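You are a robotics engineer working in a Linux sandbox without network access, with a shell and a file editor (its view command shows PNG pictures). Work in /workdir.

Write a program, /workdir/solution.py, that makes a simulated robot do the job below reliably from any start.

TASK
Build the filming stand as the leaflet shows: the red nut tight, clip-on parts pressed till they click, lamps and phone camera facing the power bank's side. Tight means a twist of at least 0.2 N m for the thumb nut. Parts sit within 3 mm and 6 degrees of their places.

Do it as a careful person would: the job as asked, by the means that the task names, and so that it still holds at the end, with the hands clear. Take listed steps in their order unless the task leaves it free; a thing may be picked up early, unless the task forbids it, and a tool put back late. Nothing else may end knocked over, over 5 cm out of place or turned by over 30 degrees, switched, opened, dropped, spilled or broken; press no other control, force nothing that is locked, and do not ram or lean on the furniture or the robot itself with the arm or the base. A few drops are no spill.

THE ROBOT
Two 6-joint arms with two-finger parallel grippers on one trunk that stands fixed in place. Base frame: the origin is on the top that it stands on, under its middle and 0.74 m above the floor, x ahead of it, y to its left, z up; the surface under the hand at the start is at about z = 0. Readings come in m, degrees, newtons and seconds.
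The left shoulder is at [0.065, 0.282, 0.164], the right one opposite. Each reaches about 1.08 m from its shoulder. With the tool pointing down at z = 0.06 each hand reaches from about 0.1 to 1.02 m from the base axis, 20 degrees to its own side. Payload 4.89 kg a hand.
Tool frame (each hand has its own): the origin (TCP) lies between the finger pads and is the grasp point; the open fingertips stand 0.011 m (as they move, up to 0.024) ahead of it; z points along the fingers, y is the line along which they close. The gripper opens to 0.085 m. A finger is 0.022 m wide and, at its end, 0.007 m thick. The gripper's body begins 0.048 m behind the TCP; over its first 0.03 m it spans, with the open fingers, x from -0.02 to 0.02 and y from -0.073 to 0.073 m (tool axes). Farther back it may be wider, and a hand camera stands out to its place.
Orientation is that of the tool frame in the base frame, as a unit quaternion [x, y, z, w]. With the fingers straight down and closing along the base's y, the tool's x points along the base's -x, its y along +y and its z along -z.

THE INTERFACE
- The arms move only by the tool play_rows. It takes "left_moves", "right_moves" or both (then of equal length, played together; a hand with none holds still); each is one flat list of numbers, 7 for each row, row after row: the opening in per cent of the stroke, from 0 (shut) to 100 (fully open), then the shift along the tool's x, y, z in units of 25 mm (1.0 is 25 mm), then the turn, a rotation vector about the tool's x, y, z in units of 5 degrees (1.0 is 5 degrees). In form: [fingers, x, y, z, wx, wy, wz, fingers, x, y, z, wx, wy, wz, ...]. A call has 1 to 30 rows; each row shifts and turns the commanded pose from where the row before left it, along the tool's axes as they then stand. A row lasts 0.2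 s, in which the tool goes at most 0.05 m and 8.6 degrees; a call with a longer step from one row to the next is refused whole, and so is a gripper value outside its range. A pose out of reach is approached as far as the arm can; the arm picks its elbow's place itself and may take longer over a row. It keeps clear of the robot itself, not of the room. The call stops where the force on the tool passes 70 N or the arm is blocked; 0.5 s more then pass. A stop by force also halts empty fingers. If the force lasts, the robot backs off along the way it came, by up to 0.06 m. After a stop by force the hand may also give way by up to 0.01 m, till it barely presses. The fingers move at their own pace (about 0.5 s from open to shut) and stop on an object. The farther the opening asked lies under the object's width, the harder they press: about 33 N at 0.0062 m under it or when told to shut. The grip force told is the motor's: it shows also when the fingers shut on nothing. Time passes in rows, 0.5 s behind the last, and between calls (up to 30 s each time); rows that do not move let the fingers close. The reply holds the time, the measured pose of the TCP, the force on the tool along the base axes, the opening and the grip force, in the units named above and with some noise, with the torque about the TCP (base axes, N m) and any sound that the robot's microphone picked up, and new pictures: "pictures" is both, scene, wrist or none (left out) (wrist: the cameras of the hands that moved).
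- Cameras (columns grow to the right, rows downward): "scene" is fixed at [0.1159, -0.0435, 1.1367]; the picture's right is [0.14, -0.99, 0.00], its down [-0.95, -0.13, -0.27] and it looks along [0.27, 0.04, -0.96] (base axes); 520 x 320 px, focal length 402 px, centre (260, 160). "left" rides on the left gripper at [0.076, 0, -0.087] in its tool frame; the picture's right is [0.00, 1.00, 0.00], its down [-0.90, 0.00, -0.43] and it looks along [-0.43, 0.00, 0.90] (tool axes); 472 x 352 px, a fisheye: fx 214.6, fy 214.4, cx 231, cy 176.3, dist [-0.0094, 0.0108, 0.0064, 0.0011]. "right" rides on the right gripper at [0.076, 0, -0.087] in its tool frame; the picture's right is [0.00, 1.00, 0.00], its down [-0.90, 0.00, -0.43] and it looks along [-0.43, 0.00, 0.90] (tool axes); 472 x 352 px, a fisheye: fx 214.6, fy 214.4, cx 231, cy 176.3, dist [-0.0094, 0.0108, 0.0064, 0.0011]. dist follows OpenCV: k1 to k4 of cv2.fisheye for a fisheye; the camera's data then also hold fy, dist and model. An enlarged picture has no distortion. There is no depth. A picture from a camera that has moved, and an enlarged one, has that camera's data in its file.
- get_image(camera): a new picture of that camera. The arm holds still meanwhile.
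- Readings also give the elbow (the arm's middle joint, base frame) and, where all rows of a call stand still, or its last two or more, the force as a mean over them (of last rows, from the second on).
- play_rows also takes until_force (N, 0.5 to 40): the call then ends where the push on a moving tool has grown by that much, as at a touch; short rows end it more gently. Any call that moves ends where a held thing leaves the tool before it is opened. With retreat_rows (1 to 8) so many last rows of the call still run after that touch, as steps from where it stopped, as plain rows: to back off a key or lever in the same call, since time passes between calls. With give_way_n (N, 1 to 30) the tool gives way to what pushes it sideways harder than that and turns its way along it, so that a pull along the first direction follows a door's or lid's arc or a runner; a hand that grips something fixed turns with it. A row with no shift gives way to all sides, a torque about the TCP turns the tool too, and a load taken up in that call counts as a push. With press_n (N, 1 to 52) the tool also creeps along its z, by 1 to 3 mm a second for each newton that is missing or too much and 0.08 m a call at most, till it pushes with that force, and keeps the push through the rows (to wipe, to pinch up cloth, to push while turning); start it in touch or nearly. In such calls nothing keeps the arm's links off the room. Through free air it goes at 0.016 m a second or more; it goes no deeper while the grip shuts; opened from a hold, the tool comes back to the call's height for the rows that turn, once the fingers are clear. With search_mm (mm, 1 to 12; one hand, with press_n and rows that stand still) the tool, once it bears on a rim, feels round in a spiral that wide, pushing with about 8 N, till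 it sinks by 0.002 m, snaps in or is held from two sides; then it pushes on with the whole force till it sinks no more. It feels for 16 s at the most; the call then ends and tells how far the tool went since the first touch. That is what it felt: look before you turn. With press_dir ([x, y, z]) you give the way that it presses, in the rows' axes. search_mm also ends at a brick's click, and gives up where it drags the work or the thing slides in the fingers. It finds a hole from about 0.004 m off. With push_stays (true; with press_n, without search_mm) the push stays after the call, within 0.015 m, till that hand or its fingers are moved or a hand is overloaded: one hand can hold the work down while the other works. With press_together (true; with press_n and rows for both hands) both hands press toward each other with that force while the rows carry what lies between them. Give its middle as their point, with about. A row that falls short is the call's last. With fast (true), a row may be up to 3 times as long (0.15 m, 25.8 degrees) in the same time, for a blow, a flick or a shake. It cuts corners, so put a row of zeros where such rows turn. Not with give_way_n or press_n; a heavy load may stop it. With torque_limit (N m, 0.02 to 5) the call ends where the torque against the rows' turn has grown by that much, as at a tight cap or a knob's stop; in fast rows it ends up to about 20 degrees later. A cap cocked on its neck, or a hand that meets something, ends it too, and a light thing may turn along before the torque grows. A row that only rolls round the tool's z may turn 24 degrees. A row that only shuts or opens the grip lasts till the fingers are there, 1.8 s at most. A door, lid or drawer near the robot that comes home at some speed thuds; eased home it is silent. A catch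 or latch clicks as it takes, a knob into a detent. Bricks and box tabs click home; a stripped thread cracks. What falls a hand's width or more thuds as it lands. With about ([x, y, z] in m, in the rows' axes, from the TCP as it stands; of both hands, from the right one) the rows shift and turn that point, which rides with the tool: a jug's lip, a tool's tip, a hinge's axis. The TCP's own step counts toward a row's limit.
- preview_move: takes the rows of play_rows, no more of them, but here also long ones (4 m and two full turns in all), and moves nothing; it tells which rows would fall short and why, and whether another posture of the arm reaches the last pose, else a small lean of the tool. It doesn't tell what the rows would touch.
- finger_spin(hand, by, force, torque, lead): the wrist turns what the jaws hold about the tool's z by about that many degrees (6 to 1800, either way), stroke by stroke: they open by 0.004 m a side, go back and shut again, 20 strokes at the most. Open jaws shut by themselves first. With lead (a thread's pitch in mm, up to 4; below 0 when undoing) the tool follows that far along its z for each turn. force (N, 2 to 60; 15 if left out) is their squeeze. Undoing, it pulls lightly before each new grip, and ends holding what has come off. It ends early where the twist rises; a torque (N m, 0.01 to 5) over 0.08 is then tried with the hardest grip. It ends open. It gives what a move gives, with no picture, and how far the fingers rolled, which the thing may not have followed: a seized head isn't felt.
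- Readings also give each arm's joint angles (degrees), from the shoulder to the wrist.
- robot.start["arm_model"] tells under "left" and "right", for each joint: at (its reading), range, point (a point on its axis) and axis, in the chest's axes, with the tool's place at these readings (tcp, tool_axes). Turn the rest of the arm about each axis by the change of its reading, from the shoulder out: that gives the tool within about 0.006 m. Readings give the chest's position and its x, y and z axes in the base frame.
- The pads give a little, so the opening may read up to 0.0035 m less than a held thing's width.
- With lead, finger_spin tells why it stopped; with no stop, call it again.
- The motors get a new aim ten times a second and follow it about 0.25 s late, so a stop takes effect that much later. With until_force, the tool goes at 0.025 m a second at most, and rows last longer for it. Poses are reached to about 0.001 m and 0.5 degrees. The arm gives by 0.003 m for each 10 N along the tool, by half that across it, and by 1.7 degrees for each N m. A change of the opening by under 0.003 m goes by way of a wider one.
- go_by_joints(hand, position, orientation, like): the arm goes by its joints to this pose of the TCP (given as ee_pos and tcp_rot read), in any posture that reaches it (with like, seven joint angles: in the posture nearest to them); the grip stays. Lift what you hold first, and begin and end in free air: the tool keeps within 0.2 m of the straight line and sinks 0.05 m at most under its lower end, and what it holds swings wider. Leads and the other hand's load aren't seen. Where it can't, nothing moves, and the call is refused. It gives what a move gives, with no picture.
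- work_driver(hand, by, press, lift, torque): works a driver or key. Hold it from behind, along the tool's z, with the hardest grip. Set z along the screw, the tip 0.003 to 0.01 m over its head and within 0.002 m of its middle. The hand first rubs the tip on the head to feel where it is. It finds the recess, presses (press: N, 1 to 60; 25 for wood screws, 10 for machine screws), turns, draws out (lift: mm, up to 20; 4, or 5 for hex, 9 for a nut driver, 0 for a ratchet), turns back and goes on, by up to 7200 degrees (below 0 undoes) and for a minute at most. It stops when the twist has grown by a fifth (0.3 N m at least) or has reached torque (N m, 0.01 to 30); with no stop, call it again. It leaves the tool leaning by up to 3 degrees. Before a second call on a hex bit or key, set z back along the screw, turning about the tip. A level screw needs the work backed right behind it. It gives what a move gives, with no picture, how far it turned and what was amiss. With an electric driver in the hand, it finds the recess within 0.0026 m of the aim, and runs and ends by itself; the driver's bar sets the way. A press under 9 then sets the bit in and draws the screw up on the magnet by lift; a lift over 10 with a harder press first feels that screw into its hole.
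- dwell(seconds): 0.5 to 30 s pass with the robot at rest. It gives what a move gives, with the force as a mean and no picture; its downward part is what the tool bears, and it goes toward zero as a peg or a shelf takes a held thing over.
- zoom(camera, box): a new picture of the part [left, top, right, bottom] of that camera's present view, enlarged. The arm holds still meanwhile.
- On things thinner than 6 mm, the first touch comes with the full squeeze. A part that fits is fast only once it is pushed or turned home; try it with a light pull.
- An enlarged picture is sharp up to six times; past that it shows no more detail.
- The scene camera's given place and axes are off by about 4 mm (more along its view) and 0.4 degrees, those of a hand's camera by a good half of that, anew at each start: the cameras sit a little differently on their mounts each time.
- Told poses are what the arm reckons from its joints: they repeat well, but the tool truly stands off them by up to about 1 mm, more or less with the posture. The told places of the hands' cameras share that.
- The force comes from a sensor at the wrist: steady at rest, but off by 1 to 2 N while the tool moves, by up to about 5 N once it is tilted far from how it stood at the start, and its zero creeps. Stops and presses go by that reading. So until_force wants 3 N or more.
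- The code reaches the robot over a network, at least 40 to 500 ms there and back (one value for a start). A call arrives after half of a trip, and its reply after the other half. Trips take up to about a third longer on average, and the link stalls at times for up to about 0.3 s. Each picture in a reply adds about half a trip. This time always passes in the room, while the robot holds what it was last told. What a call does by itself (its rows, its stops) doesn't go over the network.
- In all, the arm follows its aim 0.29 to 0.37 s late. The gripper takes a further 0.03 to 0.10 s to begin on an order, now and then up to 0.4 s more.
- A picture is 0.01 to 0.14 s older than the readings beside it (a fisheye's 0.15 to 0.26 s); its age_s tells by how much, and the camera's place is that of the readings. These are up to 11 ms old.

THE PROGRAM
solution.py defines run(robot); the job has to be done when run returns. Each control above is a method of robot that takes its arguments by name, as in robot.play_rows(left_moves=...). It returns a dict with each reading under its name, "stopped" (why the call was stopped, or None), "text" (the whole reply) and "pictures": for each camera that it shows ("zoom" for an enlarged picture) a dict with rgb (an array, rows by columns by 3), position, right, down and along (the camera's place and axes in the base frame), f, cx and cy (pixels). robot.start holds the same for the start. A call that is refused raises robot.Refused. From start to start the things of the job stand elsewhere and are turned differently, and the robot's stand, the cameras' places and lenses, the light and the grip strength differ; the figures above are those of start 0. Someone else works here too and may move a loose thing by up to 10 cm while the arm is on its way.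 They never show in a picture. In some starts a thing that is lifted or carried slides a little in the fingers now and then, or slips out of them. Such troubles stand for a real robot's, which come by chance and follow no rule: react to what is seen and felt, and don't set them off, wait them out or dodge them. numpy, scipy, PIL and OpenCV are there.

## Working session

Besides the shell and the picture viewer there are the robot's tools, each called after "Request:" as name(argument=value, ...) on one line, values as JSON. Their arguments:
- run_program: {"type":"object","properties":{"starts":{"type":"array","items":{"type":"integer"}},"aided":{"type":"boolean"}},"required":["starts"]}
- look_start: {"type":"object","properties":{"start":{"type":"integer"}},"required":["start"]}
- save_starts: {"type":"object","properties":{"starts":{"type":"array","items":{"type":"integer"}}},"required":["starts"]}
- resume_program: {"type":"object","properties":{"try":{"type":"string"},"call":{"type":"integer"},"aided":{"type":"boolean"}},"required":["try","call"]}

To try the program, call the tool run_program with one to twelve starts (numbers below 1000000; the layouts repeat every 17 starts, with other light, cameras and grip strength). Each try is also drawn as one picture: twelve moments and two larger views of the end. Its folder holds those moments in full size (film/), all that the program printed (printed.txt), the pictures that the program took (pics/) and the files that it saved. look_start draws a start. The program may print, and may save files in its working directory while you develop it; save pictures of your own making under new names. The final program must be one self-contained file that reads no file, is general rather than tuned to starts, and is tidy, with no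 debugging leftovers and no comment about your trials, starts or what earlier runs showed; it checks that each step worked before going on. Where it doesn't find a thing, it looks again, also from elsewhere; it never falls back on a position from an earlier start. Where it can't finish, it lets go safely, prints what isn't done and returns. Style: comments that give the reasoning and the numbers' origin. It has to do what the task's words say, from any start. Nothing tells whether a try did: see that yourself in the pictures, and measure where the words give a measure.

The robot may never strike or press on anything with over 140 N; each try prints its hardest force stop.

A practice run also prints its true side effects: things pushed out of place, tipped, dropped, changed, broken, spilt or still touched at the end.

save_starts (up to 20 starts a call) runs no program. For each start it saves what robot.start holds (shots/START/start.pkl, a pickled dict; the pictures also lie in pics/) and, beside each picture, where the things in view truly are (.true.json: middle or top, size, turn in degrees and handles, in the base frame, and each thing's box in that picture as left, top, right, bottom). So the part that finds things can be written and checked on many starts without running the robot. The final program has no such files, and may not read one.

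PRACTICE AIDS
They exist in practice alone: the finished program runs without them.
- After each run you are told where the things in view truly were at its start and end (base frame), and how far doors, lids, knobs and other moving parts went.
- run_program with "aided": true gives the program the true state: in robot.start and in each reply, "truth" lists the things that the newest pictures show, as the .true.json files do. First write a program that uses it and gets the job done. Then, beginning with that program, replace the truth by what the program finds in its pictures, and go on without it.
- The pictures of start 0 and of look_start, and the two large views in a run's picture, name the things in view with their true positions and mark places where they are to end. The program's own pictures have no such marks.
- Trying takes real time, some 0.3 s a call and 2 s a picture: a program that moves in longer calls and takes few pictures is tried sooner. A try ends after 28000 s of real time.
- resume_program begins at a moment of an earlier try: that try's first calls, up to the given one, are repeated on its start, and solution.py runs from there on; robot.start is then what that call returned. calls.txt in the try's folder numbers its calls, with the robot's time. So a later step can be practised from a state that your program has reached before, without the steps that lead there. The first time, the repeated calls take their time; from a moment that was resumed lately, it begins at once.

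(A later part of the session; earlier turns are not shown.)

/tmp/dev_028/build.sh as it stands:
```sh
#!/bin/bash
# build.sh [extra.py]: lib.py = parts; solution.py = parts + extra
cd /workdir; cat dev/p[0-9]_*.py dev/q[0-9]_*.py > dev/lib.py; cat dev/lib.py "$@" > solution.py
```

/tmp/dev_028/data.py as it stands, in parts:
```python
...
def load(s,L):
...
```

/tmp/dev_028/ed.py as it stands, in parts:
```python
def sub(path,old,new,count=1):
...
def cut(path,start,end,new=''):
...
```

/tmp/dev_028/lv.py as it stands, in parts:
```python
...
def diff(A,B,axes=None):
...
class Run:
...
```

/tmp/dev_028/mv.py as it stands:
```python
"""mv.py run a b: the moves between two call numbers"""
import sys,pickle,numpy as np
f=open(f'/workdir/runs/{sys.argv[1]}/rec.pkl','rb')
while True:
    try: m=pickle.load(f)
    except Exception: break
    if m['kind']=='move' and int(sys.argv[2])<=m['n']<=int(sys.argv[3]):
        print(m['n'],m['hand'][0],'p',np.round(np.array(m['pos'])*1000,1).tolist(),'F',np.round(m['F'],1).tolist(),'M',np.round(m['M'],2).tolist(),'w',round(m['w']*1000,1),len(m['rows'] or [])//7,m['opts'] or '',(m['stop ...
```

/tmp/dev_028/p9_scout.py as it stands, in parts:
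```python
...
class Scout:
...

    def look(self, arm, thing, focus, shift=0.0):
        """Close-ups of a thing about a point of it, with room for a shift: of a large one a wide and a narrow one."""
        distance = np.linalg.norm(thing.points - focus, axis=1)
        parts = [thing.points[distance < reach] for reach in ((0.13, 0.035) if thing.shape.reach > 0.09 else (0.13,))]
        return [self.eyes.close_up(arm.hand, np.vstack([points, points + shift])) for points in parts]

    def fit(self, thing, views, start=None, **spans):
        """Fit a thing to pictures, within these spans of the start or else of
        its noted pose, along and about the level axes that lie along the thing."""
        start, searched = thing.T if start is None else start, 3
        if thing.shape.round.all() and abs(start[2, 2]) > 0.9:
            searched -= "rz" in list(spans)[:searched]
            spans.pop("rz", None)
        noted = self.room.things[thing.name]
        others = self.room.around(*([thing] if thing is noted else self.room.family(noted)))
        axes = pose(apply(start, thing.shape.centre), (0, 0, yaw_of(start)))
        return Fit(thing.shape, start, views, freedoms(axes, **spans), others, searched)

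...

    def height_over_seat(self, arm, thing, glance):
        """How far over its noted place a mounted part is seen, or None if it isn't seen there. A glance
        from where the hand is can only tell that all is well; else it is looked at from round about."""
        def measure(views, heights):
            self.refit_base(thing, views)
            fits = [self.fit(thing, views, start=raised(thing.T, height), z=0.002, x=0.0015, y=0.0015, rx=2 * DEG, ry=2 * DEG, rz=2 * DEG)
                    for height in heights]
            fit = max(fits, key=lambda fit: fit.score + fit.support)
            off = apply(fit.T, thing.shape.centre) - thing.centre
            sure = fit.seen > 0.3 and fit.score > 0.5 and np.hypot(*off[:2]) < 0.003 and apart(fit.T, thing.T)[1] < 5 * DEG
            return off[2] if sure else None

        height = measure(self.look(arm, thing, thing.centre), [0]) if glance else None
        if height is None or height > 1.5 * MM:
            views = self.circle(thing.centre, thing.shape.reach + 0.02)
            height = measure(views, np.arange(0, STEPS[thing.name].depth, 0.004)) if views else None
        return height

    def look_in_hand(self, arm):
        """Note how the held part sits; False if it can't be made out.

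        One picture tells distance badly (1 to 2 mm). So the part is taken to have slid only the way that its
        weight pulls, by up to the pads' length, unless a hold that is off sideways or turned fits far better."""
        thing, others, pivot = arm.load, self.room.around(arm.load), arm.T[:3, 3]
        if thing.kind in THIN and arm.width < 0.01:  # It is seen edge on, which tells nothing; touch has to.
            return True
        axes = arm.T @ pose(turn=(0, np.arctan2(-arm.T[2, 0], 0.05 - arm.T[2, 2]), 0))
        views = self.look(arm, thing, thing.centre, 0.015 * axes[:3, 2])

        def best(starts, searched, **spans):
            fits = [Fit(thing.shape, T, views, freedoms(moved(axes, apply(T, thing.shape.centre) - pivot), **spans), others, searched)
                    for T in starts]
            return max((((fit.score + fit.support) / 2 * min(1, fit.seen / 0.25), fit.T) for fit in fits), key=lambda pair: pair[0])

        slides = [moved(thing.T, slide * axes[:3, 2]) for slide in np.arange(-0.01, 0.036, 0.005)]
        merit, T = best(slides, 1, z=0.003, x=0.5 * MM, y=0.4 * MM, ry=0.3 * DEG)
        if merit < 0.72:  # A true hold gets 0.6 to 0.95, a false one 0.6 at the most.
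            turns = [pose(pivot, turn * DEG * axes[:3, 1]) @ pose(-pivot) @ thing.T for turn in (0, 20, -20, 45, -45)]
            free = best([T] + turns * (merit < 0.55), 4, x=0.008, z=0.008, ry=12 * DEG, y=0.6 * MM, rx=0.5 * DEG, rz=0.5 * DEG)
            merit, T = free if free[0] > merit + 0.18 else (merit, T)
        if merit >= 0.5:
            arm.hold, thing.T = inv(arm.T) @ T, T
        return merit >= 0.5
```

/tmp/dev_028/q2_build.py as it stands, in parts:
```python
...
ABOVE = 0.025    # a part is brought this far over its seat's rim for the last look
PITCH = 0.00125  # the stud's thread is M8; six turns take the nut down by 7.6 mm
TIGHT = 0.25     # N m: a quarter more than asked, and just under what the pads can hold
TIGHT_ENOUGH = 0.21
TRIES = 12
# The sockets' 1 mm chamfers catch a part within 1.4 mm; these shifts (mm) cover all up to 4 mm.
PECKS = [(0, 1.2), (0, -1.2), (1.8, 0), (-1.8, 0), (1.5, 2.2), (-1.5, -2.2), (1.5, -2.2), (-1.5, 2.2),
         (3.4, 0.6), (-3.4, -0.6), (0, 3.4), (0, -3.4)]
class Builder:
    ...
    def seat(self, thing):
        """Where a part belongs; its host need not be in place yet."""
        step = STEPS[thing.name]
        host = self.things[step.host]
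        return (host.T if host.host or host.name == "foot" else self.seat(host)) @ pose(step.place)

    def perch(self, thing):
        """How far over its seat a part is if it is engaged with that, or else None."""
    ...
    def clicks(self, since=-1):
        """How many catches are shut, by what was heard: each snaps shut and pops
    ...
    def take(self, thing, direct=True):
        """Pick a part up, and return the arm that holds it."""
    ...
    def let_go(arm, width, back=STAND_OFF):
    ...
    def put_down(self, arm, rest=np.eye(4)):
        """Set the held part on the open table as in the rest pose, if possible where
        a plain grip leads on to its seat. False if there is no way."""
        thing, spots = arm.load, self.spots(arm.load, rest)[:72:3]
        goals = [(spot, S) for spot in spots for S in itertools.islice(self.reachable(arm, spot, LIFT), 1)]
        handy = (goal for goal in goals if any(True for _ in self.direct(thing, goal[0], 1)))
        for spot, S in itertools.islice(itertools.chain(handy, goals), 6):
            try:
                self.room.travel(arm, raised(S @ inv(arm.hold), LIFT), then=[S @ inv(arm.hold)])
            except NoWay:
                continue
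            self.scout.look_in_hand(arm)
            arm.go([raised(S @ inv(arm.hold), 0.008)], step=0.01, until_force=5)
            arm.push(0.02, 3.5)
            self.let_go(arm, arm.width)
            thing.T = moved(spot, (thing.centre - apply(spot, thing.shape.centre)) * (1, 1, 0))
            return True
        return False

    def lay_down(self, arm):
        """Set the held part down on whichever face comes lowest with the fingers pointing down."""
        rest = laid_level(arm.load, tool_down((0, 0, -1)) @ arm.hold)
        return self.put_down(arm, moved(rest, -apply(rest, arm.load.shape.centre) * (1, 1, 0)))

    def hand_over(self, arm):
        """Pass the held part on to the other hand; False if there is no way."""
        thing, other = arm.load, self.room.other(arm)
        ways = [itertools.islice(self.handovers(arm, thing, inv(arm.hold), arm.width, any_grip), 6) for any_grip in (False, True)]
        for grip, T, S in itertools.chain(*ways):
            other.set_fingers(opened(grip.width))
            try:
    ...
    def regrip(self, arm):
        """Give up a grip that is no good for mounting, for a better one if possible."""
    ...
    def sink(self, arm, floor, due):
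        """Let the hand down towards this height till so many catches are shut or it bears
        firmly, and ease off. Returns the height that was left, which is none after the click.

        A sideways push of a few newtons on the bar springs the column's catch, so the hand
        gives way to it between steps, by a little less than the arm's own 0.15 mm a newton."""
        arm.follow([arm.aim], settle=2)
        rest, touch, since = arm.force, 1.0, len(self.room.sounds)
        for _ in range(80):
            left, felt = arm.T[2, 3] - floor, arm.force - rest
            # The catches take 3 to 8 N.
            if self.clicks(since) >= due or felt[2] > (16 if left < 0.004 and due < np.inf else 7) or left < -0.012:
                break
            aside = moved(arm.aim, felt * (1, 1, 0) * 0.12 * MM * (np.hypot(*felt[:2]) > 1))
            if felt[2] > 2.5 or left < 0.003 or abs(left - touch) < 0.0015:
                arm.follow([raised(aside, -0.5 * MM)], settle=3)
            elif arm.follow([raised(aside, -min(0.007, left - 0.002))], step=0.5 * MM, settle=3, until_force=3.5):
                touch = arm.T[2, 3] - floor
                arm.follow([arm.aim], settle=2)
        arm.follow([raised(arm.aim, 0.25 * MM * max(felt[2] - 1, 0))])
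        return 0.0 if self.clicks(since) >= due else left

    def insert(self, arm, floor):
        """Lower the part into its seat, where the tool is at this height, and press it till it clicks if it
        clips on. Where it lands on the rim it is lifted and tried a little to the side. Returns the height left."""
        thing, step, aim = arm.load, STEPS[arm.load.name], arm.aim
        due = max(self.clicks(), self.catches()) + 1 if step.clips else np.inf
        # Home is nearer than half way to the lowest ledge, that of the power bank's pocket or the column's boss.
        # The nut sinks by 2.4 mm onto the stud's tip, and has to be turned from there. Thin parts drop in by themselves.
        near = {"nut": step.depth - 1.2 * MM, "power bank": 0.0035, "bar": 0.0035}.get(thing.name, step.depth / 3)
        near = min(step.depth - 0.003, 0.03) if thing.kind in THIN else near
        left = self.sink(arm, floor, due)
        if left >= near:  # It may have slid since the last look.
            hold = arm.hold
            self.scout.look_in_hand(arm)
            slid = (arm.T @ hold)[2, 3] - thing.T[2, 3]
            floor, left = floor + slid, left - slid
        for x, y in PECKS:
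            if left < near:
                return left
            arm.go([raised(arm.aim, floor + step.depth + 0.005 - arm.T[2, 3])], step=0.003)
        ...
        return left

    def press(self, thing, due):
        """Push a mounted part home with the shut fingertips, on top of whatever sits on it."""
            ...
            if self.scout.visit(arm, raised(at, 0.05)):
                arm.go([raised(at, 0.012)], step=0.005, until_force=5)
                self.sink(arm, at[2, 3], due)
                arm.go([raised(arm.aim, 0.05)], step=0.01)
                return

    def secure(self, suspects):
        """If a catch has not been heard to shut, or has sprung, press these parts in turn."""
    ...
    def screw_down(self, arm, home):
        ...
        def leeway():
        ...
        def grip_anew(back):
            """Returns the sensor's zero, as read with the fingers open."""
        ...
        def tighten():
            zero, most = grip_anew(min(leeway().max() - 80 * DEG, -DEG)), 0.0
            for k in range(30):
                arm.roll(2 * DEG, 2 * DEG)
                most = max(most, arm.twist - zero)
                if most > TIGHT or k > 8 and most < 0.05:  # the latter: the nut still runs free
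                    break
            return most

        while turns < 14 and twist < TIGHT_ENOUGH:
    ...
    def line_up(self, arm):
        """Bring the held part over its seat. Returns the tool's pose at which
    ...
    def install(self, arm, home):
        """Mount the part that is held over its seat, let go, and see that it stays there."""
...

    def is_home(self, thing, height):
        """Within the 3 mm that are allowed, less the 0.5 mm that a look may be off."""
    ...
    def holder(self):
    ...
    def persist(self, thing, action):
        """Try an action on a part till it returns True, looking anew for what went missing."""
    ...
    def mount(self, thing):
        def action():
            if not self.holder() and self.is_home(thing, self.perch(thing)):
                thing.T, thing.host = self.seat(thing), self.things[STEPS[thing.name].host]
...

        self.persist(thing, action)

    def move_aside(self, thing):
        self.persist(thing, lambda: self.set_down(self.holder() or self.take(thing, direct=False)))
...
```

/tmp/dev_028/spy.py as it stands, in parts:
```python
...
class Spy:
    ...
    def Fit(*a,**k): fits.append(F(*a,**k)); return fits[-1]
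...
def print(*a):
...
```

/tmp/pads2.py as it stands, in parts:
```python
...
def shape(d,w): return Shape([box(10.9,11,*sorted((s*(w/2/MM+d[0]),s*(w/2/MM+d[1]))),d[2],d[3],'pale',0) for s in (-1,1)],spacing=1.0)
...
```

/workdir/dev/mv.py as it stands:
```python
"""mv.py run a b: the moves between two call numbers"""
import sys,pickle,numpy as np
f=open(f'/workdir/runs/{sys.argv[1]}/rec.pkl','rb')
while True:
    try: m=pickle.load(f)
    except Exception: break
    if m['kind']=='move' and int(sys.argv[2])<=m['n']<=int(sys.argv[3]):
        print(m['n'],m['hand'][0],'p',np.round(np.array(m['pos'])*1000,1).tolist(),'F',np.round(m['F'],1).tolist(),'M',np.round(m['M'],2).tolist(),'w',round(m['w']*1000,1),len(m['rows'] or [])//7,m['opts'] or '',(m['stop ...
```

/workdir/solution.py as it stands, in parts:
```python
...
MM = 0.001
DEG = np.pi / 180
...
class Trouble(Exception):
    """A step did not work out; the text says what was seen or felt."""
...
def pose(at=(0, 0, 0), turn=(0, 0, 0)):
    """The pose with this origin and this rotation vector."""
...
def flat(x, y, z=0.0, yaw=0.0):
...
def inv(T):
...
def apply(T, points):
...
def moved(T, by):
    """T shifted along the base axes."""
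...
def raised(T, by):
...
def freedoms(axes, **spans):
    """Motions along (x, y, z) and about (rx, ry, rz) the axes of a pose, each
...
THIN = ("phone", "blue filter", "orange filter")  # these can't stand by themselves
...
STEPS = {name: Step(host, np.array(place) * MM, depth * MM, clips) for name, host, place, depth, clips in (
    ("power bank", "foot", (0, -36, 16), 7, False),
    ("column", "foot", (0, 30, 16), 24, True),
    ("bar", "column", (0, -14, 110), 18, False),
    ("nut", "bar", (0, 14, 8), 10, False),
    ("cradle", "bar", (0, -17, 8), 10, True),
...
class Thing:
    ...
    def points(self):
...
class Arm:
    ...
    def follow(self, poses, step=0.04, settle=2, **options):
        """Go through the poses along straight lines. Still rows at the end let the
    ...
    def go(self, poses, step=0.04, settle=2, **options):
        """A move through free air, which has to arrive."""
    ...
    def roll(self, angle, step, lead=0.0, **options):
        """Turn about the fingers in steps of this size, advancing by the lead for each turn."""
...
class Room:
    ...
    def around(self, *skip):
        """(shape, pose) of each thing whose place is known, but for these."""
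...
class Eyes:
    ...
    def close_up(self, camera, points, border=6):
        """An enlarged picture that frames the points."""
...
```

Request:
resume_program(try="028_start92", call=294, aided=true)

```text
start 92: the program ran to its end; ended at 751 s after 115 calls; force stops 0; side effects: fs nut is still touched; picture: runs/029_start92/film.png
truly, at the start (base frame, m): cast foot middle [0.219, -0.051, 0.02], turned 163.0 degrees; power bank middle [0.287, 0.246, 0.011], turned 76.0 degrees; cross bar middle [0.486, -0.085, 0.022], turned -90.0 degrees; purple phone middle [0.432, 0.258, 0.043], turned -90.0 degrees; blue filter middle [0.372, 0.301, 0.044], turned -90.0 degrees; orange filter middle [0.372, 0.219, 0.044], turned -90.0 degrees; square column middle [0.59, 0.105, 0.064], turned -48.0 degrees; thumb nut middle [0.372, -0.256, 0.006], turned -18.0 degrees; phone cradle middle [0.086, 0.205, 0.016], turned -131.0 degrees; video lamp middle [0.275, -0.45, 0.033], turned -31.0 degrees; video lamp middle [0.258, -0.225, 0.033], turned 43.0 degrees; microphone middle [0.371, -0.074, 0.038], turned 30.0 degrees; foam windshield middle [0.381, -0.157, 0.02], turned 148.0 degrees; slotted block middle [0.402, 0.223, 0.014], turned -90.0 degrees; leaflet middle [0.666, -0.159, 0.133], turned -97.0 degrees; bar rest middle [0.486, -0.085, 0.006], turned -90.0 degrees
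truly, at the end (base frame, m): cast foot middle [0.219, -0.051, 0.02], turned 164.0 degrees; power bank middle [0.229, -0.016, 0.027], turned -17.0 degrees; cross bar middle [0.214, -0.066, 0.136], turned 165.0 degrees; purple phone middle [0.432, 0.258, 0.043], turned -90.0 degrees; blue filter middle [0.372, 0.301, 0.044], turned -90.0 degrees; orange filter middle [0.372, 0.219, 0.044], turned -90.0 degrees; square column middle [0.21, -0.08, 0.08], turned -105.0 degrees; thumb nut middle [0.21, -0.08, 0.139], turned 35.0 degrees; phone cradle middle [0.086, 0.205, 0.016], turned -131.0 degrees; video lamp middle [0.258, -0.225, 0.033], turned 43.0 degrees; microphone middle [0.371, -0.074, 0.038], turned 30.0 degrees; foam windshield middle [0.381, -0.157, 0.02], turned 148.0 degrees; bar rest middle [0.486, -0.085, 0.006], turned -90.0 degrees; slotted block middle [0.402, 0.223, 0.014], turned -90.0 degrees
```

```bash
cd /workdir; grep -v '^   ' runs/029_start92/log.txt | cut -c1-200 | head -40
```

```text
start nut 27.0 bar 163.0 col -107.0
gripped nut 27.0 bar 163.0 col -107.0 21.9
0 [np.float64(0.11), np.float64(0.13), np.float64(0.15)] nut 21.0 bar 163.0 col -107.0 None
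1 [np.float64(0.15), np.float64(0.19), np.float64(0.17)] nut 18.0 bar 161.0 col -108.0 None
2 [np.float64(0.13), np.float64(0.12), np.float64(0.13)] nut 17.0 bar 161.0 col -108.0 None
3 [np.float64(0.11), np.float64(0.09), np.float64(0.08)] nut 17.0 bar 161.0 col -108.0 None
4 [np.float64(0.07), np.float64(0.05), np.float64(0.01)] nut 17.0 bar 161.0 col -108.0 None
5 [np.float64(0.11), np.float64(0.12), np.float64(0.16)] nut 16.0 bar 161.0 col -108.0 None
6 [np.float64(0.2), np.float64(0.24), np.float64(0.18)] nut 15.0 bar 161.0 col -108.0 None
7 [np.float64(0.17), np.float64(0.17), np.float64(0.16)] nut 14.0 bar 160.0 col -108.0 None
4 0.25 True rolled 21 twist -0.01 nut 14.0 bar 161.0 col -108.0 None
8 0.25 True rolled 22 twist -0.0 nut 16.0 bar 162.0 col -106.0 pop
14 0.25 True rolled 48 twist -0.04 nut 17.0 bar 164.0 col -105.0 pop
14 0.25 True rolled 23 twist -0.09 nut 17.0 bar 164.0 col -105.0 pop
14 0.3 False rolled 75 twist 0.14 nut 13.0 bar 160.0 col -108.0 pop
23 0.3 False rolled 76 twist 0.01 nut 13.0 bar 160.0 col -108.0 pop
23 0.35 False rolled 76 twist 0.2 nut 13.0 bar 160.0 col -108.0 pop
23 0.4 False rolled 75 twist 0.08 nut 13.0 bar 160.0 col -108.0 pop
undo [np.float64(-0.09), np.float64(-0.07), np.float64(-0.02)] nut 13.0 bar 161.0 col -108.0 None
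undo [np.float64(-0.07), np.float64(-0.13), np.float64(-0.14)] nut 14.0 bar 161.0 col -108.0 None
undo [np.float64(-0.04), np.float64(-0.2), np.float64(-0.23)] nut 18.0 bar 164.0 col -105.0 None
undo [np.float64(-0.22), np.float64(-0.25), np.float64(-0.16)] nut 23.0 bar 165.0 col -105.0 None
undo [np.float64(-0.15), np.float64(-0.12), np.float64(-0.12)] nut 29.0 bar 165.0 col -105.0 None
undo [np.float64(-0.09), np.float64(-0.08), np.float64(-0.08)] nut 35.0 bar 165.0 col -105.0 None
```

```bash
cd /workdir; grep -o "#[0-9]* \|\['[a-z, ]*'\]" runs/029_start92/log.txt | tr -d '\n' | cut -c1-800; echo; cat dev/ed.py; cat dev/p5_parts.py
```

```text
#229 ['pop']#260 ['snap']#261 #267 ['pop']#272 ['snap']#273 ['pop']#278 ['snap']#279 ['pop']#284 ['snap']#285 ['pop']#290 ['snap']#291 ['pop']#296 ['snap']#297 ['pop']#302 ['snap']#303 ['pop']#308 ['snap']#317 ['pop']

def sub(path,old,new,count=1):
    s=open('/workdir/dev/'+path).read(); assert s.count(old)>=1,(path,old[:60]); assert count!=1 or s.count(old)==1,(path,'many',old[:60])
    open('/workdir/dev/'+path,'w').write(s.replace(old,new))
def cut(path,start,end,new=''):
    s=open('/workdir/dev/'+path).read(); a=s.index(start); b=len(s) if end is None else s.index(end,a)
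    open('/workdir/dev/'+path,'w').write(s[:a]+new+s[b:])
# ----------------------------------------------------------------------------
# The kit. Sizes are in mm, measured in close-ups of the parts. Each part's frame
# has z up from its underside and its front (the power bank's side) towards -y.
# ----------------------------------------------------------------------------

def both_sides(x0, x1, *rest):
    return [box(-x1, -x0, *rest), box(x0, x1, *rest)]


SHAPES = {
    "foot": Shape([box(-85, 85, -68, 68, 0, 16, "dark", 1.0)]
                  + frame(0, 30, (16.7, 16.7), (10.6, 10.6), 16, 40, "dark")
                  + frame(0, -36, (51, 27), (47.1, 23.2), 16, 23, "dark"), spacing=2.5),
    "power bank": Shape([box(-46, 46, -22, 22, 0, 22, "yellow", 2.0), box(-29, 29, -3.5, 3.5, 21, 22.05, "dark")]),
    "column": Shape([box(-18, 18, -18, 18, 106, 110, "metal", 0.4), box(-6.9, 6.9, -6.9, 6.9, 110, 117.5, "metal", 1.2),
                     disc(0, 0, 3.8, 117.5, 126.3, "pale"), disc(0, 0, 3.8, 126.3, 128, "pale", 2.7),
                     box(-10, 10, -10, 10, 0, 106, "pale", 0.8)]),
    "bar": Shape(both_sides(7.3, 150, -28, 28, 0, 8, "dark", 0.4)
                 + [box(-7.3, 7.3, -28, 6.7, 0, 8, "dark", 0.4), box(-7.3, 7.3, 21.3, 28, 0, 8, "dark", 0.4),
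                    box(-20, 20, -20, -14, 8, 18, "bright", 1.2), disc(60, 15, 4, 8, 19, "bright")]
                 + both_sides(114, 130, -2, 6, 8, 18, "bright", 1.2), spacing=2.0),
    "nut": Shape([disc(0, 0, 13.15, 0, 10.8, "red")], [bore(0, 0, 4.1, 10.8), bore(0, 0, 4.1, 0, -1)], 1.0),
    "cradle": Shape([box(-36, 36, -10, 10, 10, 15, "dark"), box(-36, 36, -10, -4.3, 15, 31, "dark"),
                     box(-36, 36, 4.3, 10, 15, 31, "dark")] + frame(0, 0, (36, 10), (20.3, 3.3), 0, 10, "dark")),
    "microphone": Shape([disc(0, 0, 12.8, 0, 12.6, "dark"), disc(0, 0, 7.85, 12.6, 56, "pale"),
                         disc(0, 0, 7.95, 56, 73, "dark"), disc(0, 0, 7.95, 73, 75, "dark", 6)], spacing=1.2),
    "lamp": Shape([box(-17, 17, -13, 13, 0, 12, "dark"), box(-27, 27, -13, 13, 12, 66, "dark"),
                   box(-27, 27, -20.6, -13, 12, 16.5, "dark"), box(-23, 23, -13.05, -12, 17, 63, "bright")]
                  + both_sides(23.7, 27, -17.2, -13, 16.5, 60.3, "dark")
                  + both_sides(19.1, 27, -20.6, -17.2, 16.5, 60.3, "dark")),
    "windshield": Shape([disc(0, 0, 16, 0, 26, "green")] + dome(16, 26, "green"), [bore(0, 0, 9, 0, -1)], 1.2),
    "blue filter": Shape([box(-23, 23, -1.5, 1.5, 0, 68, "blue", 0.5)]),
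    "orange filter": Shape([box(-23, 23, -1.5, 1.5, 0, 68, "orange", 0.5)]),
    "phone": Shape([box(-68, 68, -4, 4, 0, 66, "purple", 1.5), box(-63, 63, 3, 4.05, 5, 61, "glass"),
                    box(-55, -46, -4.05, -3, 46.5, 55.5, "glass"), box(-42, -33, -4.05, -3, 46.5, 55.5, "glass")]),
    "block": Shape([box(-120, 120, -50, 50, 0, 10, "wood")]
                   + frame(-35, 29, (75, 11), (68.7, 4.8), 10, 26, "wood")
                   + frame(-79.5, -31, (30.5, 8), (24, 2.3), 10, 26, "wood")
                   + frame(2.5, -31, (30.5, 8), (24, 2.3), 10, 26, "wood")
                   + frame(91.5, 0, (19, 19), (11, 11), 10, 28, "wood"), spacing=3.0),
    "bar rest": Shape(both_sides(84, 96, -35, 35, 0, 12, "wood") + [box(-84, 84, -6, 6, 0, 6, "wood")], spacing=2.0),
    # The leaflet leans; the two finished stands printed at its foot serve to find it.
    "leaflet": Shape([box(25, 179, 36, 62, -3, 0.3, "ink", 0), box(59, 145, 10, 74, -3, 0.3, "ink", 0),
                      box(-141, -60, 52, 72, -3, 0.05, "ink"), box(-125, -80, 15, 29, -3, 0.05, "ink"),
                      box(-210, 210, 0, 322, -3, 0, "pale"), box(-200, 200, 30, 310, -20, -3, "pale")], spacing=4.0),
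}

# How things stand at the start, where that isn't simply upright on the table. The block's
# floor is 10 mm up, and it has a socket for the column. The bar lies on its 12 mm high rest, or with one edge on it.
THIN = ("phone", "blue filter", "orange filter")  # these can't stand by themselves
RESTS = {"leaflet": [pose(turn=(55 * DEG, 0, 0))], **{name: [flat(0, 0, 0.01)] for name in THIN},
         "column": [np.eye(4), flat(0, 0, 0.01)],
         "bar": [flat(0, 0, 0.011)] + [pose((0, 0, 0.008), (roll * DEG, 0, 0)) for roll in (-15, 15)]}

# The leaflet's steps in order: the part, its host, its place on that, how deep the two engage,
# and whether it clips on. Bank and column are one step; the column would be in the hand's way.
# Left and right are as the leaflet shows them, from the power bank's side.
Step = collections.namedtuple("Step", "host place depth clips")
STEPS = {name: Step(host, np.array(place) * MM, depth * MM, clips) for name, host, place, depth, clips in (
    ("power bank", "foot", (0, -36, 16), 7, False),
    ("column", "foot", (0, 30, 16), 24, True),
    ("bar", "column", (0, -14, 110), 18, False),
    ("nut", "bar", (0, 14, 8), 10, False),
    ("cradle", "bar", (0, -17, 8), 10, True),
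    ("microphone", "bar", (60, 15, 8), 12, True),
    ("left lamp", "bar", (-122, 2, 8), 10, True),
    ("right lamp", "bar", (122, 2, 8), 10, True),
    ("windshield", "microphone", (0, 0, 51), 24, True),
    ("blue filter", "left lamp", (0, -15.1, 16.5), 50, False),
    ("orange filter", "right lamp", (0, -15.1, 16.5), 50, False),
    ("phone", "cradle", (0, 0, 15), 16, False))}
NAMES = ["leaflet", "foot", "block", "bar rest", *STEPS]

# The robot's middle post with its plate, and the pole that leans back from it
POST = [(Shape([disc(0, 0, 48, 0, 90, "dark"), box(-115, 75, -28, 28, 88, 112, "dark")]), np.eye(4)),
        (Shape([disc(0, 0, 18, 0, 950, "dark")]), pose((-0.004, 0, 0.1), (0, -13.2 * DEG, 0)))]

STROKE = 0.085


def fingertip(opening):
    """How far the fingertips stand ahead of the TCP: 11 mm when open, more as
    the 57.5 mm links, 37 mm out and 44 mm forward when open, swing in."""
    out = 0.037 - (STROKE - opening) / 2
    return 0.011 + np.sqrt(0.0575 ** 2 - out ** 2) - 0.044


@functools.cache
def gripper(width):
    """The gripper at an opening in whole mm (tool frame, from pictures by the
    other hand): its shape, and points on it to test for collisions."""
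    y, tip = width / 2, fingertip(width * MM) / MM
    finger = [(11, y, y + 7.5, tip - 37.5, tip), (8, y + 7.5, y + 13.5, tip - 38, tip - 6),
              (15, y + 1, y + 22, tip - 52, tip - 37.5), (12, y + 18, y + 33, tip - 60, tip - 42),
              (12, (y + 18 + 52) / 2, (y + 33 + 69) / 2, -72, tip - 56), (12, 42, 69, -92, -64),
              (20, (y + 7) / 2, max(y + 10, 21), -66, tip - 50)]
    fingers = [box(-x, x, *sorted((way * a, way * b)), z0, z1, "dark")
               for x, a, b, z0, z1 in finger for way in (-1, 1)]
    body = [box(-20, 20, -24, 24, -66, -48, "dark"), box(-20, 20, -42, 42, -97, -66, "dark"),
            disc(0, 0, 38, -165, -95, "dark"), box(-56, -30, -15, 15, -123, -82, "dark")]
    camera = [box(38, 70, -5, 5, -126, -100, "dark"), box(62, 100, -15, 15, -118, -82, "dark")]
    points = np.vstack([Shape(fingers[:4]).skin(0.005), Shape(fingers[4:] + body + camera).skin(0.014)])
    return Shape(fingers + body), points


def kind_of(name):
    return "lamp" if name.endswith("lamp") else name


@functools.cache
def assembly(base, *names):
    """The shape of a thing with these parts mounted on it, in the leaflet's order."""
    if not names:
        return SHAPES[kind_of(base)]
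    places, solids = {base: np.zeros(3)}, []
    for name in names:
        places[name] = places[STEPS[name].host] + STEPS[name].place
    for name, place in places.items():
        solids += [dict(s, lo=s["lo"] + place, hi=s["hi"] + place) for s in SHAPES[kind_of(name)].solids]
    return Shape(solids, spacing=2.0)


class Thing:
    """Something on the table, if wanted as one with these parts on it. T is where it was last
    seen or put, missing whether it has to be looked for, host the thing that it is mounted on."""

    def __init__(self, name, *mounted):
        self.name, self.kind = name, kind_of(name)
        self.shape = assembly(name, *mounted)
        self.skin = self.shape.skin(0.006)
        self.T = self.host = None
        self.missing = True

    @property
    def points(self):
        return apply(self.T, self.skin)

    @property
    def centre(self):
        return apply(self.T, self.shape.centre)
```

```bash
cd /workdir; ls start0/pics shots/0 shots/0/pics | head -30; python3 - <<'E'
import json,glob
f=glob.glob('/workdir/shots/0/pics/*scene*.true.json')[0]
t=json.load(open(f)); print(type(t), list(t.keys()) if isinstance(t,dict) else len(t))
th=t['things'] if isinstance(t,dict) else t
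print(json.dumps(th[0])[:600]); print({k:str(v)[:300] for k,v in t.items() if k!='things'} if isinstance(t,dict) else '')
print(set(k for x in th for k in x))
E
```

```text
shots/0:
pics
start.pkl

shots/0/pics:
000_left.json
000_left.png
000_left.true.json
000_right.json
000_right.png
000_right.true.json
000_scene.json
000_scene.png
000_scene.true.json

start0/pics:
000_left.json
000_left.png
000_right.json
000_right.png
000_scene.json
000_scene.png
<class 'dict'> ['time_s', 'things']
{"name": "cast foot", "centre": [0.326, 0.092, 0.02], "size": [0.17, 0.136, 0.04], "yaw": -178.0, "tilt": 0, "foot_top_z": [0.0, 0.04], "box": [197, 156, 251, 219]}
{'time_s': '0.0'}
{'tilt', 'foot_top_z', 'yaw', 'centre', 'box', 'name', 'size'}
```

```bash
cd /workdir; export OMP_NUM_THREADS=1 OPENBLAS_NUM_THREADS=1; cat > /tmp/a.py <<'E'
import sys,pickle,glob,numpy as np
yaw=lambda T: np.degrees(np.arctan2(T[1,0],T[0,0]))
w=lambda a:(a+180)%360-180
for d in sorted(glob.glob('/workdir/runs/02[478]_start*')):
    out=[]
    for n in ('nut','cradle','microphone','rightlamp','bluefilter','phone'):
        try: s=pickle.load(open(f'{d}/state_{n}.pkl','rb'))
        except Exception: continue
        T=s['T']; out.append(f"{n[:4]} {w(yaw(T['bar'])-yaw(T['foot'])):.1f}")
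    if len(out)>2: print(d[-11:],' '.join(out))
E
python3 /tmp/a.py
```

```text
024_start51 nut 0.5 crad 0.6 micr -0.7 righ -0.7 blue -0.5 phon -0.1
024_start52 nut 0.1 crad -0.0 micr -0.7 righ -0.8 blue -0.7 phon -0.7
024_start53 nut 0.1 crad -0.1 micr -1.3 righ -1.2 blue -1.3 phon -1.4
024_start54 nut -0.1 crad -0.7 micr -1.0 righ -0.9 blue -0.9 phon -1.0
024_start57 nut -0.1 crad -0.1 micr -1.7 righ -1.6 blue -1.5 phon -1.3
024_start58 nut -0.0 crad 0.4 micr 0.3 righ -0.3 blue -0.3 phon -0.2
024_start59 nut -0.3 crad -0.4 micr -0.8 righ -1.0 blue -0.7 phon -0.4
024_start60 nut 0.4 crad 0.3 micr -0.4 righ -0.4 blue -0.4 phon -0.4
027_start74 nut 0.4 crad 0.7 micr -0.0 righ -0.1 blue 0.1 phon 0.7
027_start76 nut -0.3 crad -0.3 micr -0.6 righ -0.7 blue -0.7 phon -0.4
027_start77 nut 0.6 crad 0.5 micr 0.0 righ 0.0
027_start78 nut 0.2 crad 0.3 micr -0.3 righ -0.3
027_start80 nut 0.5 crad 0.2 micr -2.5
028_start85 nut -0.0 crad -1.0 micr -0.7 righ -1.0 blue -0.8 phon -0.7
028_start86 nut -0.1 crad -0.5 micr -0.7 righ -1.2 blue -1.3 phon -1.1
028_start87 nut -0.2 crad -1.2 micr -1.2 righ -1.2
028_start88 nut -0.1 crad -0.3 micr -0.3 righ -0.2 blue 0.0 phon -0.3
028_start89 nut 0.9 crad 1.4 micr 0.3 righ 0.4 blue 0.1 phon 0.2
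028_start90 nut 0.6 crad -1.5 micr -1.6 righ -1.7 blue -1.2 phon -1.6
028_start92 nut 0.3 crad -0.6 micr -0.4 righ 0.3 blue 0.3 phon 0.3
```

```bash
cd /workdir; export OMP_NUM_THREADS=1 OPENBLAS_NUM_THREADS=1; cat > /tmp/e3.py <<'E'
import sys; sys.path.insert(0,'/workdir/dev')
from ed import *
# --- scout
cut('p9_scout.py','    def look(self, arm, thing, focus, shift=0.0):','    def fit(self, thing, views','''    def look(self, arm, thing, focus, *shifts):
        """Close-ups of a thing about a point of it, with room for these shifts: of a large one a wide and a narrow one."""
        distance = np.linalg.norm(thing.points - focus, axis=1)
        parts = [thing.points[distance < reach] for reach in ((0.13, 0.035) if thing.shape.reach > 0.09 else (0.13,))]
        return [self.eyes.close_up(arm.hand, np.vstack([points + shift for shift in (0, *shifts)])) for points in parts]

''')
cut('p9_scout.py','    def look_in_hand(self, arm):',None,'''    def look_in_hand(self, arm):
        """Note how the held part sits; False if it can't be made out.

        One picture tells distance badly (1 to 2 mm). So the part is taken to have slid only along the line in which
        its weight pulls, by up to the pads' length, unless a hold that is off sideways or turned fits far better."""
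        thing, others, pivot = arm.load, self.room.around(arm.load), arm.T[:3, 3]
        if thing.kind in THIN and arm.width < 0.01:  # It is seen edge on, which tells nothing; touch has to.
            return True
        axes = arm.T @ pose(turn=(0, np.arctan2(-arm.T[2, 0], 0.05 - arm.T[2, 2]), 0))
        down = axes[:3, 2]

        def best(starts, searched, **spans):
            fits = [Fit(thing.shape, T, views, freedoms(moved(axes, apply(T, thing.shape.centre) - pivot), **spans), others, searched)
                    for T in starts]
            return max((((fit.score + fit.support) / 2 * min(1, fit.seen / 0.25), fit.T) for fit in fits), key=lambda pair: pair[0])

        # The narrower picture is the sharper one, and nearly always does. A true hold gets 0.6 to 0.95, a false one under 0.6.
        for shifts in ((0, 0.015), (-0.03, 0.03)):
            views = self.look(arm, thing, thing.centre, *np.outer(shifts, down))
            slides = [moved(thing.T, slide * down) for slide in np.arange(shifts[0] - 0.01, 0.036, 0.005)]
            merit, T = best(slides, 1, z=0.003, x=0.5 * MM, y=0.4 * MM, ry=0.3 * DEG)
            if merit >= 0.6:
                break
        if merit < 0.72:
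            turns = [pose(pivot, turn * DEG * axes[:3, 1]) @ pose(-pivot) @ thing.T for turn in (0, 20, -20, 45, -45)]
            free = best([T] + turns * (merit < 0.55), 4, x=0.008, z=0.008, ry=12 * DEG, y=0.6 * MM, rx=0.5 * DEG, rz=0.5 * DEG)
            merit, T = free if free[0] > max(merit + 0.18, 0.6) else (merit, T)
        if merit >= 0.5:
            arm.hold, thing.T = inv(arm.T) @ T, T
        return merit >= 0.5

''')
# --- builder
sub('q2_build.py','''        return (host.T if host.host or host.name == "foot" else self.seat(host)) @ pose(step.place)
''','''        ahead = flat(0, 0, 0, DRAG * (thing.name == "bar"))
        return (host.T if host.host or host.name == "foot" else self.seat(host)) @ ahead @ pose(step.place)
''')
sub('q2_build.py','''TIGHT = 0.25     # N m: a quarter more than asked, and just under what the pads can hold
TIGHT_ENOUGH = 0.21
TRIES = 12
''','''TIGHT = 0.25     # N m: a quarter more than asked, and about what the pads can hold
TIGHT_ENOUGH = 0.22  # what is asked, and the sensor's noise
DRAG = 0.8 * DEG  # tightening the nut drags the bar round by so much within its play
OVERSHOOT = 0.012  # a part that has sunk so far past its seat has missed it
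TRIES = 12
''')
cut('q2_build.py','        rest, touch, since = arm.force','    def insert(self, arm, floor):','''        rest, touch, since = arm.force, 1.0, len(self.room.sounds)
        for _ in range(80):
            left, felt = arm.T[2, 3] - floor, arm.force - rest
            # Should the column's catch have sprung meanwhile, the count stays short; then a click near home is the part's.
            clicking = left < 0.004 and due < np.inf
            clicked = self.clicks(since) >= due or clicking and "snap" in self.room.sounds[since:]
            if clicked or felt[2] > (16 if clicking else 7) or left < -OVERSHOOT:  # The catches take 3 to 8 N.
                break
            aside = moved(arm.aim, felt * (1, 1, 0) * 0.12 * MM * (np.hypot(*felt[:2]) > 1))
            if felt[2] > 2.5 or left < 0.003 or abs(left - touch) < 0.0015:
                arm.follow([raised(aside, -0.5 * MM)], settle=3)
            elif arm.follow([raised(aside, -min(0.007, left - 0.002))], step=0.5 * MM, settle=3, until_force=3.5):
                touch = arm.T[2, 3] - floor
                arm.follow([arm.aim], settle=2)
        arm.follow([raised(arm.aim, 0.25 * MM * max(felt[2] - 1, 0))])
        return 0.0 if clicked or self.clicks(since) >= due else left

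''')
cut('q2_build.py','        if left >= near:  # It may have slid','    def press(self, thing, due):','''        if not -OVERSHOOT < left < near:  # It may have slid since the last look.
            hold = arm.hold
            self.scout.look_in_hand(arm)
            slid = (arm.T @ hold)[2, 3] - thing.T[2, 3]
            floor, left = floor + slid, left - slid
            if slid < -0.003:
                left = self.sink(arm, floor, due)
        for x, y in PECKS:
            if left < near:
                break
            arm.go([raised(arm.aim, floor + step.depth + 0.005 - arm.T[2, 3])], step=0.003)
            over, free = raised(aim, arm.aim[2, 3] - aim[2, 3]), arm.force
            arm.follow([moved(over, thing.T[:3, :3] @ (x, y, 0) * MM)])
            if thing.kind in THIN and np.hypot(*(arm.force - free)[:2]) > 3:  # It is in its slot after all.
                arm.follow([over])
                return self.sink(arm, floor, due)
            left = self.sink(arm, floor, due)
        if left >= near or left < -OVERSHOOT and thing.kind not in THIN:
            arm.go([raised(arm.aim, step.depth + ABOVE - min(left, 0))], step=0.005)
            raise Trouble(f"the {thing.name} stopped {left / MM:+.0f} mm from its seat")
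        return left

''')
sub('q2_build.py','''                arm.go([raised(at, 0.012)], step=0.005, until_force=5)
                self.sink(arm, at[2, 3], due)
''','''                if not arm.follow([raised(at, 0.012)], step=0.005, until_force=5):
                    self.sink(arm, at[2, 3], due)
''')
sub('q2_build.py','''            zero, most = grip_anew(min(leeway().max() - 80 * DEG, -DEG)), 0.0
            for k in range(30):
                arm.roll(2 * DEG, 2 * DEG)
                most = max(most, arm.twist - zero)
                if most > TIGHT or k > 8 and most < 0.05:  # the latter: the nut still runs free
                    break
            return most
''','''            zero, most = grip_anew(min(leeway().max() - 150 * DEG, -DEG)), 0.0
            for k in range(30):
                arm.roll(2 * DEG, 2 * DEG)
                most = max(most, arm.twist - zero)
                if most > TIGHT or k > 8 and most < 0.05:  # the latter: the nut still runs free
                    return most
            # A weak grip rides over the nut's ten corners; a brisk turn gives it less time to.
            return TIGHT if arm.roll(76 * DEG, 8 * DEG, torque_limit=TIGHT) and most > TIGHT / 2 else most
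''')
cut('q2_build.py','''        self.let_go(arm, arm.width)
        thing.T, thing.host = self.seat''','    def is_home(self','''        self.let_go(arm, arm.width)
        self.check(thing, arm if abs(left) < 0.002 else None)

    def check(self, thing, arm=None):
        """Press what hasn't clicked, and see that the part is in its place; by a glance first, if an arm stands over it."""
        thing.T, thing.host = self.seat(thing), self.things[STEPS[thing.name].host]
        self.secure([self.things["column"], thing])
        height = self.scout.height_over_seat(thing, arm)
        if height is None:
            thing.host, thing.missing = None, True
            raise Trouble(f"the {thing.name} isn't seen in its place")
        if not self.is_home(thing, height):
            thing.host, thing.T = None, raised(thing.T, height)
            raise Trouble(f"the {thing.name} isn't fast, and stands {height / MM:.0f} mm over its seat")

''')
cut('q2_build.py','''            if not self.holder() and self.is_home(thing, self.perch(thing)):''','''        self.persist(thing, action)

    def move_aside''','''            if not self.holder():
                if self.is_home(thing, self.perch(thing)):
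                    self.check(thing)
                    return True
                self.secure([self.things["column"]])
            arm = self.holder() or self.take(thing)
            home = self.line_up(arm)
            if home is None:
                self.regrip(arm)
            else:
                self.install(arm, home)
            return thing.host is not None

''')
sub('p9_scout.py','''    def height_over_seat(self, arm, thing, glance):
        """How far over its noted place a mounted part is seen, or None if it isn't seen there. A glance
        from where the hand is can only tell that all is well; else it is looked at from round about."""''','''    def height_over_seat(self, thing, arm):
        """How far over its noted place a mounted part is seen, or None if it isn't seen there. A glance
        by the arm, if one is given, can only tell that all is well; else it is looked at from round about."""''')
sub('p9_scout.py','''[0]) if glance else None''','''[0]) if arm else None''')
E
python3 /tmp/e3.py && grep -n 'height_over_seat\|look_in_hand\|\.look(' dev/*.py | grep -v '^dev/lib\|^dev/old\|^dev/exp' | cut -c1-160; dev/build.sh dev/truth.py dev/spy.py dev/x_run.py; python3 -m py_compile solution.py; cat dev/flow.py | head -c 5000
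```

```text
dev/flow.py:24:        def height_over_seat(self,*a,**k): return 0.0
dev/flow.py:29:        def look_in_hand(self,arm): return True
dev/held.py:27:            ok=R.scout.look_in_hand(arm); L.likeness=lk; L.Fit=F; arm.load=None
dev/p9_scout.py:177:        views = self.look(arm, self.room.whole(base), thing.centre if focus is None else focus)
dev/p9_scout.py:186:    def height_over_seat(self, thing, arm):
dev/p9_scout.py:198:        height = measure(self.look(arm, thing, thing.centre), [0]) if arm else None
dev/p9_scout.py:204:    def look_in_hand(self, arm):
dev/p9_scout.py:222:            views = self.look(arm, thing, thing.centre, *np.outer(shifts, down))
dev/q2_build.py:170:            self.scout.look_in_hand(arm)
dev/q2_build.py:196:            self.scout.look_in_hand(arm)
dev/q2_build.py:202:            fit = Fit(thing.shape, thing.T, self.scout.look(other, thing, thing.centre), free, self.room.around(thing))
dev/q2_build.py:233:        self.scout.look_in_hand(arm)
dev/q2_build.py:271:            if self.scout.look_in_hand(arm) and self.scout.confirm(arm, host, apply(self.seat(thing), (0, 0, 0.7 * depth))):
dev/q2_build.py:321:            self.scout.look_in_hand(arm)
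dev/q2_build.py:442:        height = self.scout.height_over_seat(thing, arm)
dev/spy.py:48:_lih=Scout.look_in_hand; _look=Scout.look
dev/spy.py:51:def look_in_hand(self,arm):
dev/spy.py:62:Scout.look_in_hand=look_in_hand
dev/x_basic.py:5:    b.scout.fit(th,b.scout.look(arm,th,th.centre),x=0.003,y=0.003,z=0.006,rz=5*DEG,rx=3*DEG,ry=3*DEG)
"""Whole job offline: kinematics only, vision and contact stubbed. flow.py layouts... (>=100: random layouts)"""
import sys,time,pickle,traceback; sys.path.insert(0,'/workdir/dev')
import lib as L, fake, numpy as np
from lib import *
import os; PRESS=os.environ.get("PRESS")
LAY=pickle.load(open('/workdir/dev/layouts.pkl','rb'))
def layout(s):
    if s<100: return dict(LAY[s])
    rng=np.random.default_rng(s); base=dict(LAY[s%17]); out={n:base[n] for n in ('leaflet','bar','bar rest','block','phone','blue filter','orange filter')}
    th={n:Thing(n) for n in NAMES}
    for n in ['foot']+[n for n in base if n not in out and n!='foot']:
        for k in range(5000):
            T=flat(rng.uniform(.15,.35),rng.uniform(-.1,.1),0,rng.uniform(-3.14,3.14)) if n=='foot' else flat(rng.uniform(.1,.56),rng.uniform(-.48,.48),0,rng.uniform(-3.14,3.14))
            pts=np.vstack([apply(W,th[m].skin) for m,W in out.items()]+[apply(W,sh.skin(.01)) for sh,W in POST[:1]])*(1,1,0)+(0,0,.002)
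            p=apply(T,th[n].skin)
            if shape_gap(th[n].shape,T,pts,within=.05)>(0.02 if k<2000 else 0.005) and np.hypot(p[:,0]-.06,abs(p[:,1])-.42).min()>(0.24 if n=='column' else 0.095): break
        out[n]=T
    return out
def play(s,tweak=None,job=None):
    robot=fake.Fake(s%17,L); truth=layout(s); notes=[]
    if tweak: tweak(truth)
    class S(Scout):
        def spot(self,th,views,area,fallen=False): self.room.shift(th,truth[th.name]); return True
        def height_over_seat(self,*a,**k): return 0.0
        def review(self,*a): pass
        def find(self,th): th.missing=False
        def look(self,*a): return []
        def confirm(self,*a): return True
        def look_in_hand(self,arm): return True
    class B(Builder):
        def grasp(self,arm,th,grip):
            notes.append(f'{th.name[:6]}:{arm.hand[0]}{grip.width/MM:.0f}'+(f'/{np.arccos(-grip.G[2,2])/DEG:.0f}' if grip.G[2,2]>-.999 else '')+'?'*(not grip.firm))
            robot.width[arm.hand]=grip.width; Builder.grasp(self,arm,th,grip)
        def let_go(self,arm,*a): L.Builder.let_go(arm,*a); robot.width[arm.hand]=0
        def insert(self,arm,floor): arm.follow([raised(arm.aim,floor-arm.T[2,3])]); return 0.0
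        def screw_down(self,arm,home): return 1
        def secure(self,s):
            if PRESS: self.press(s[0],0) if s[0].host else 0; self.press(s[1],0) if STEPS[s[1].name].clips else 0
            return True
        def sink(self,*a): notes.append("p")
        def put_down(self,arm,*a):
            notes.append('DOWN'); push=arm.push; arm.push=lambda d,f: push(0.008,f); r=Builder.put_down(self,arm,*a); del arm.push; return r
    L.print=lambda *a: notes.append('!!'+' '.join(map(str,a)))
    b=B(robot); b.scout=S(b.room); b.scout.eyes.calibrate=lambda *a: True; t0=time.time()
    try: job(b,truth,notes) if job else (b.build(),[b.stand_clear(a) for a in b.room.arms.values()])
    except Trouble as e: notes.append(f'*** {e}')
    except Exception: notes.append(traceback.format_exc())
    print(s,f'{time.time()-t0:.0f}s calls {robot.calls}',' '.join(notes),flush=True)
    return b
if __name__=='__main__':
    for s in map(int,sys.argv[1:]): play(s)
```

```bash
cd /workdir; export OMP_NUM_THREADS=1 OPENBLAS_NUM_THREADS=1; cat > /tmp/a.py <<'E'
import sys,time; sys.path.insert(0,'/workdir/dev')
from lv import *
for run,ks in (('028_start87',(43,44)),('028_start90',(22,39,44)),('028_start92',(23,28))):
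  R=Run(run)
  for k in ks:
    r=R.fits[k]; th,views=R.load(r); arm=R.room.arms[views[0].camera]; R.scout.look=lambda *a: views
    th.T=r['before']; arm.load=th; arm.hold=inv(arm.T)@th.T; arm.width=0.03; t0=time.time()
    ok=R.scout.look_in_hand(arm); arm.load=None
    t=[t['centre'] for t in R.views[r['views'][0]]['truth'] if np.linalg.norm(t['centre']-th.centre)<0.04]
    print(run,k,th.name,ok,diff(r['before'],th.T,arm.T),np.round(th.centre,4),t,f'{time.time()-t0:.1f}s')
E
timeout 200 python3 /tmp/a.py; (timeout 280 python3 dev/flow.py 8 9 > /tmp/f0.txt & timeout 280 python3 dev/flow.py 11 13 > /tmp/f1.txt; wait); cut -c1-400 /tmp/f0.txt /tmp/f1.txt
```

```text
028_start87 43 windshield True [ -0.1  -0.  -36.4] [ 0. -0. -0.] [0.3263 0.008  0.2926] [[0.327, 0.008, 0.289]] 0.6s
028_start87 44 windshield True [  0.2  -0.  -36.7] [ 0. -0.  0.] [0.3462 0.0508 0.2924] [[0.347, 0.05, 0.289]] 0.6s
028_start90 22 bar True [ 0.2  0.6 -1.1] [-0.  0.  0.] [0.2507 0.0387 0.1806] [[0.252, 0.039, 0.182]] 2.6s
028_start90 39 microphone True [ 0.1  0.  12.3] [ 0.  0. -0.] [ 0.3205 -0.0389  0.1963] [[0.321, -0.039, 0.197]] 0.3s
028_start90 44 left lamp True [ 2.1  0.  12.4] [-0.   3.2  0. ] [0.298  0.1279 0.1885] [[0.298, 0.128, 0.188]] 0.6s
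028_start92 23 cradle True [-0.   0.1 13.3] [0. 0. 0.] [ 0.2324 -0.0122  0.1721] [[0.232, -0.012, 0.171]] 0.3s
028_start92 28 microphone True [ 0.3 -0.  -0.8] [-0.  0.  0.] [ 0.172  -0.045   0.2102] [[0.171, -0.045, 0.209]] 0.3s
8 9s calls 314 power :l44 column:l36 bar:l56 nut:r27 cradle:r20 microp:r16 left l:r54 right :r54 windsh:r32 blue f:l3 orange:l3 phone:l8
9 8s calls 321 power :l44 column:l36 bar:r56 nut:r27 cradle:r20/15 microp:r16 left l:r54 right :r54 windsh:r32 blue f:l3 orange:r3 phone:l8
11 10s calls 330 power :r44/15 column:l36 bar:r56 nut:r27 cradle:r20 microp:l16 left l:r54 right :l54 windsh:r32 blue f:l3 orange:l3 phone:l8
13 10s calls 325 power :l44 column:l36 bar:r56 nut:l27 cradle:r20 microp:r16 left l:r54 right :r54 windsh:r32 blue f:r3 orange:r3 phone:l8
```

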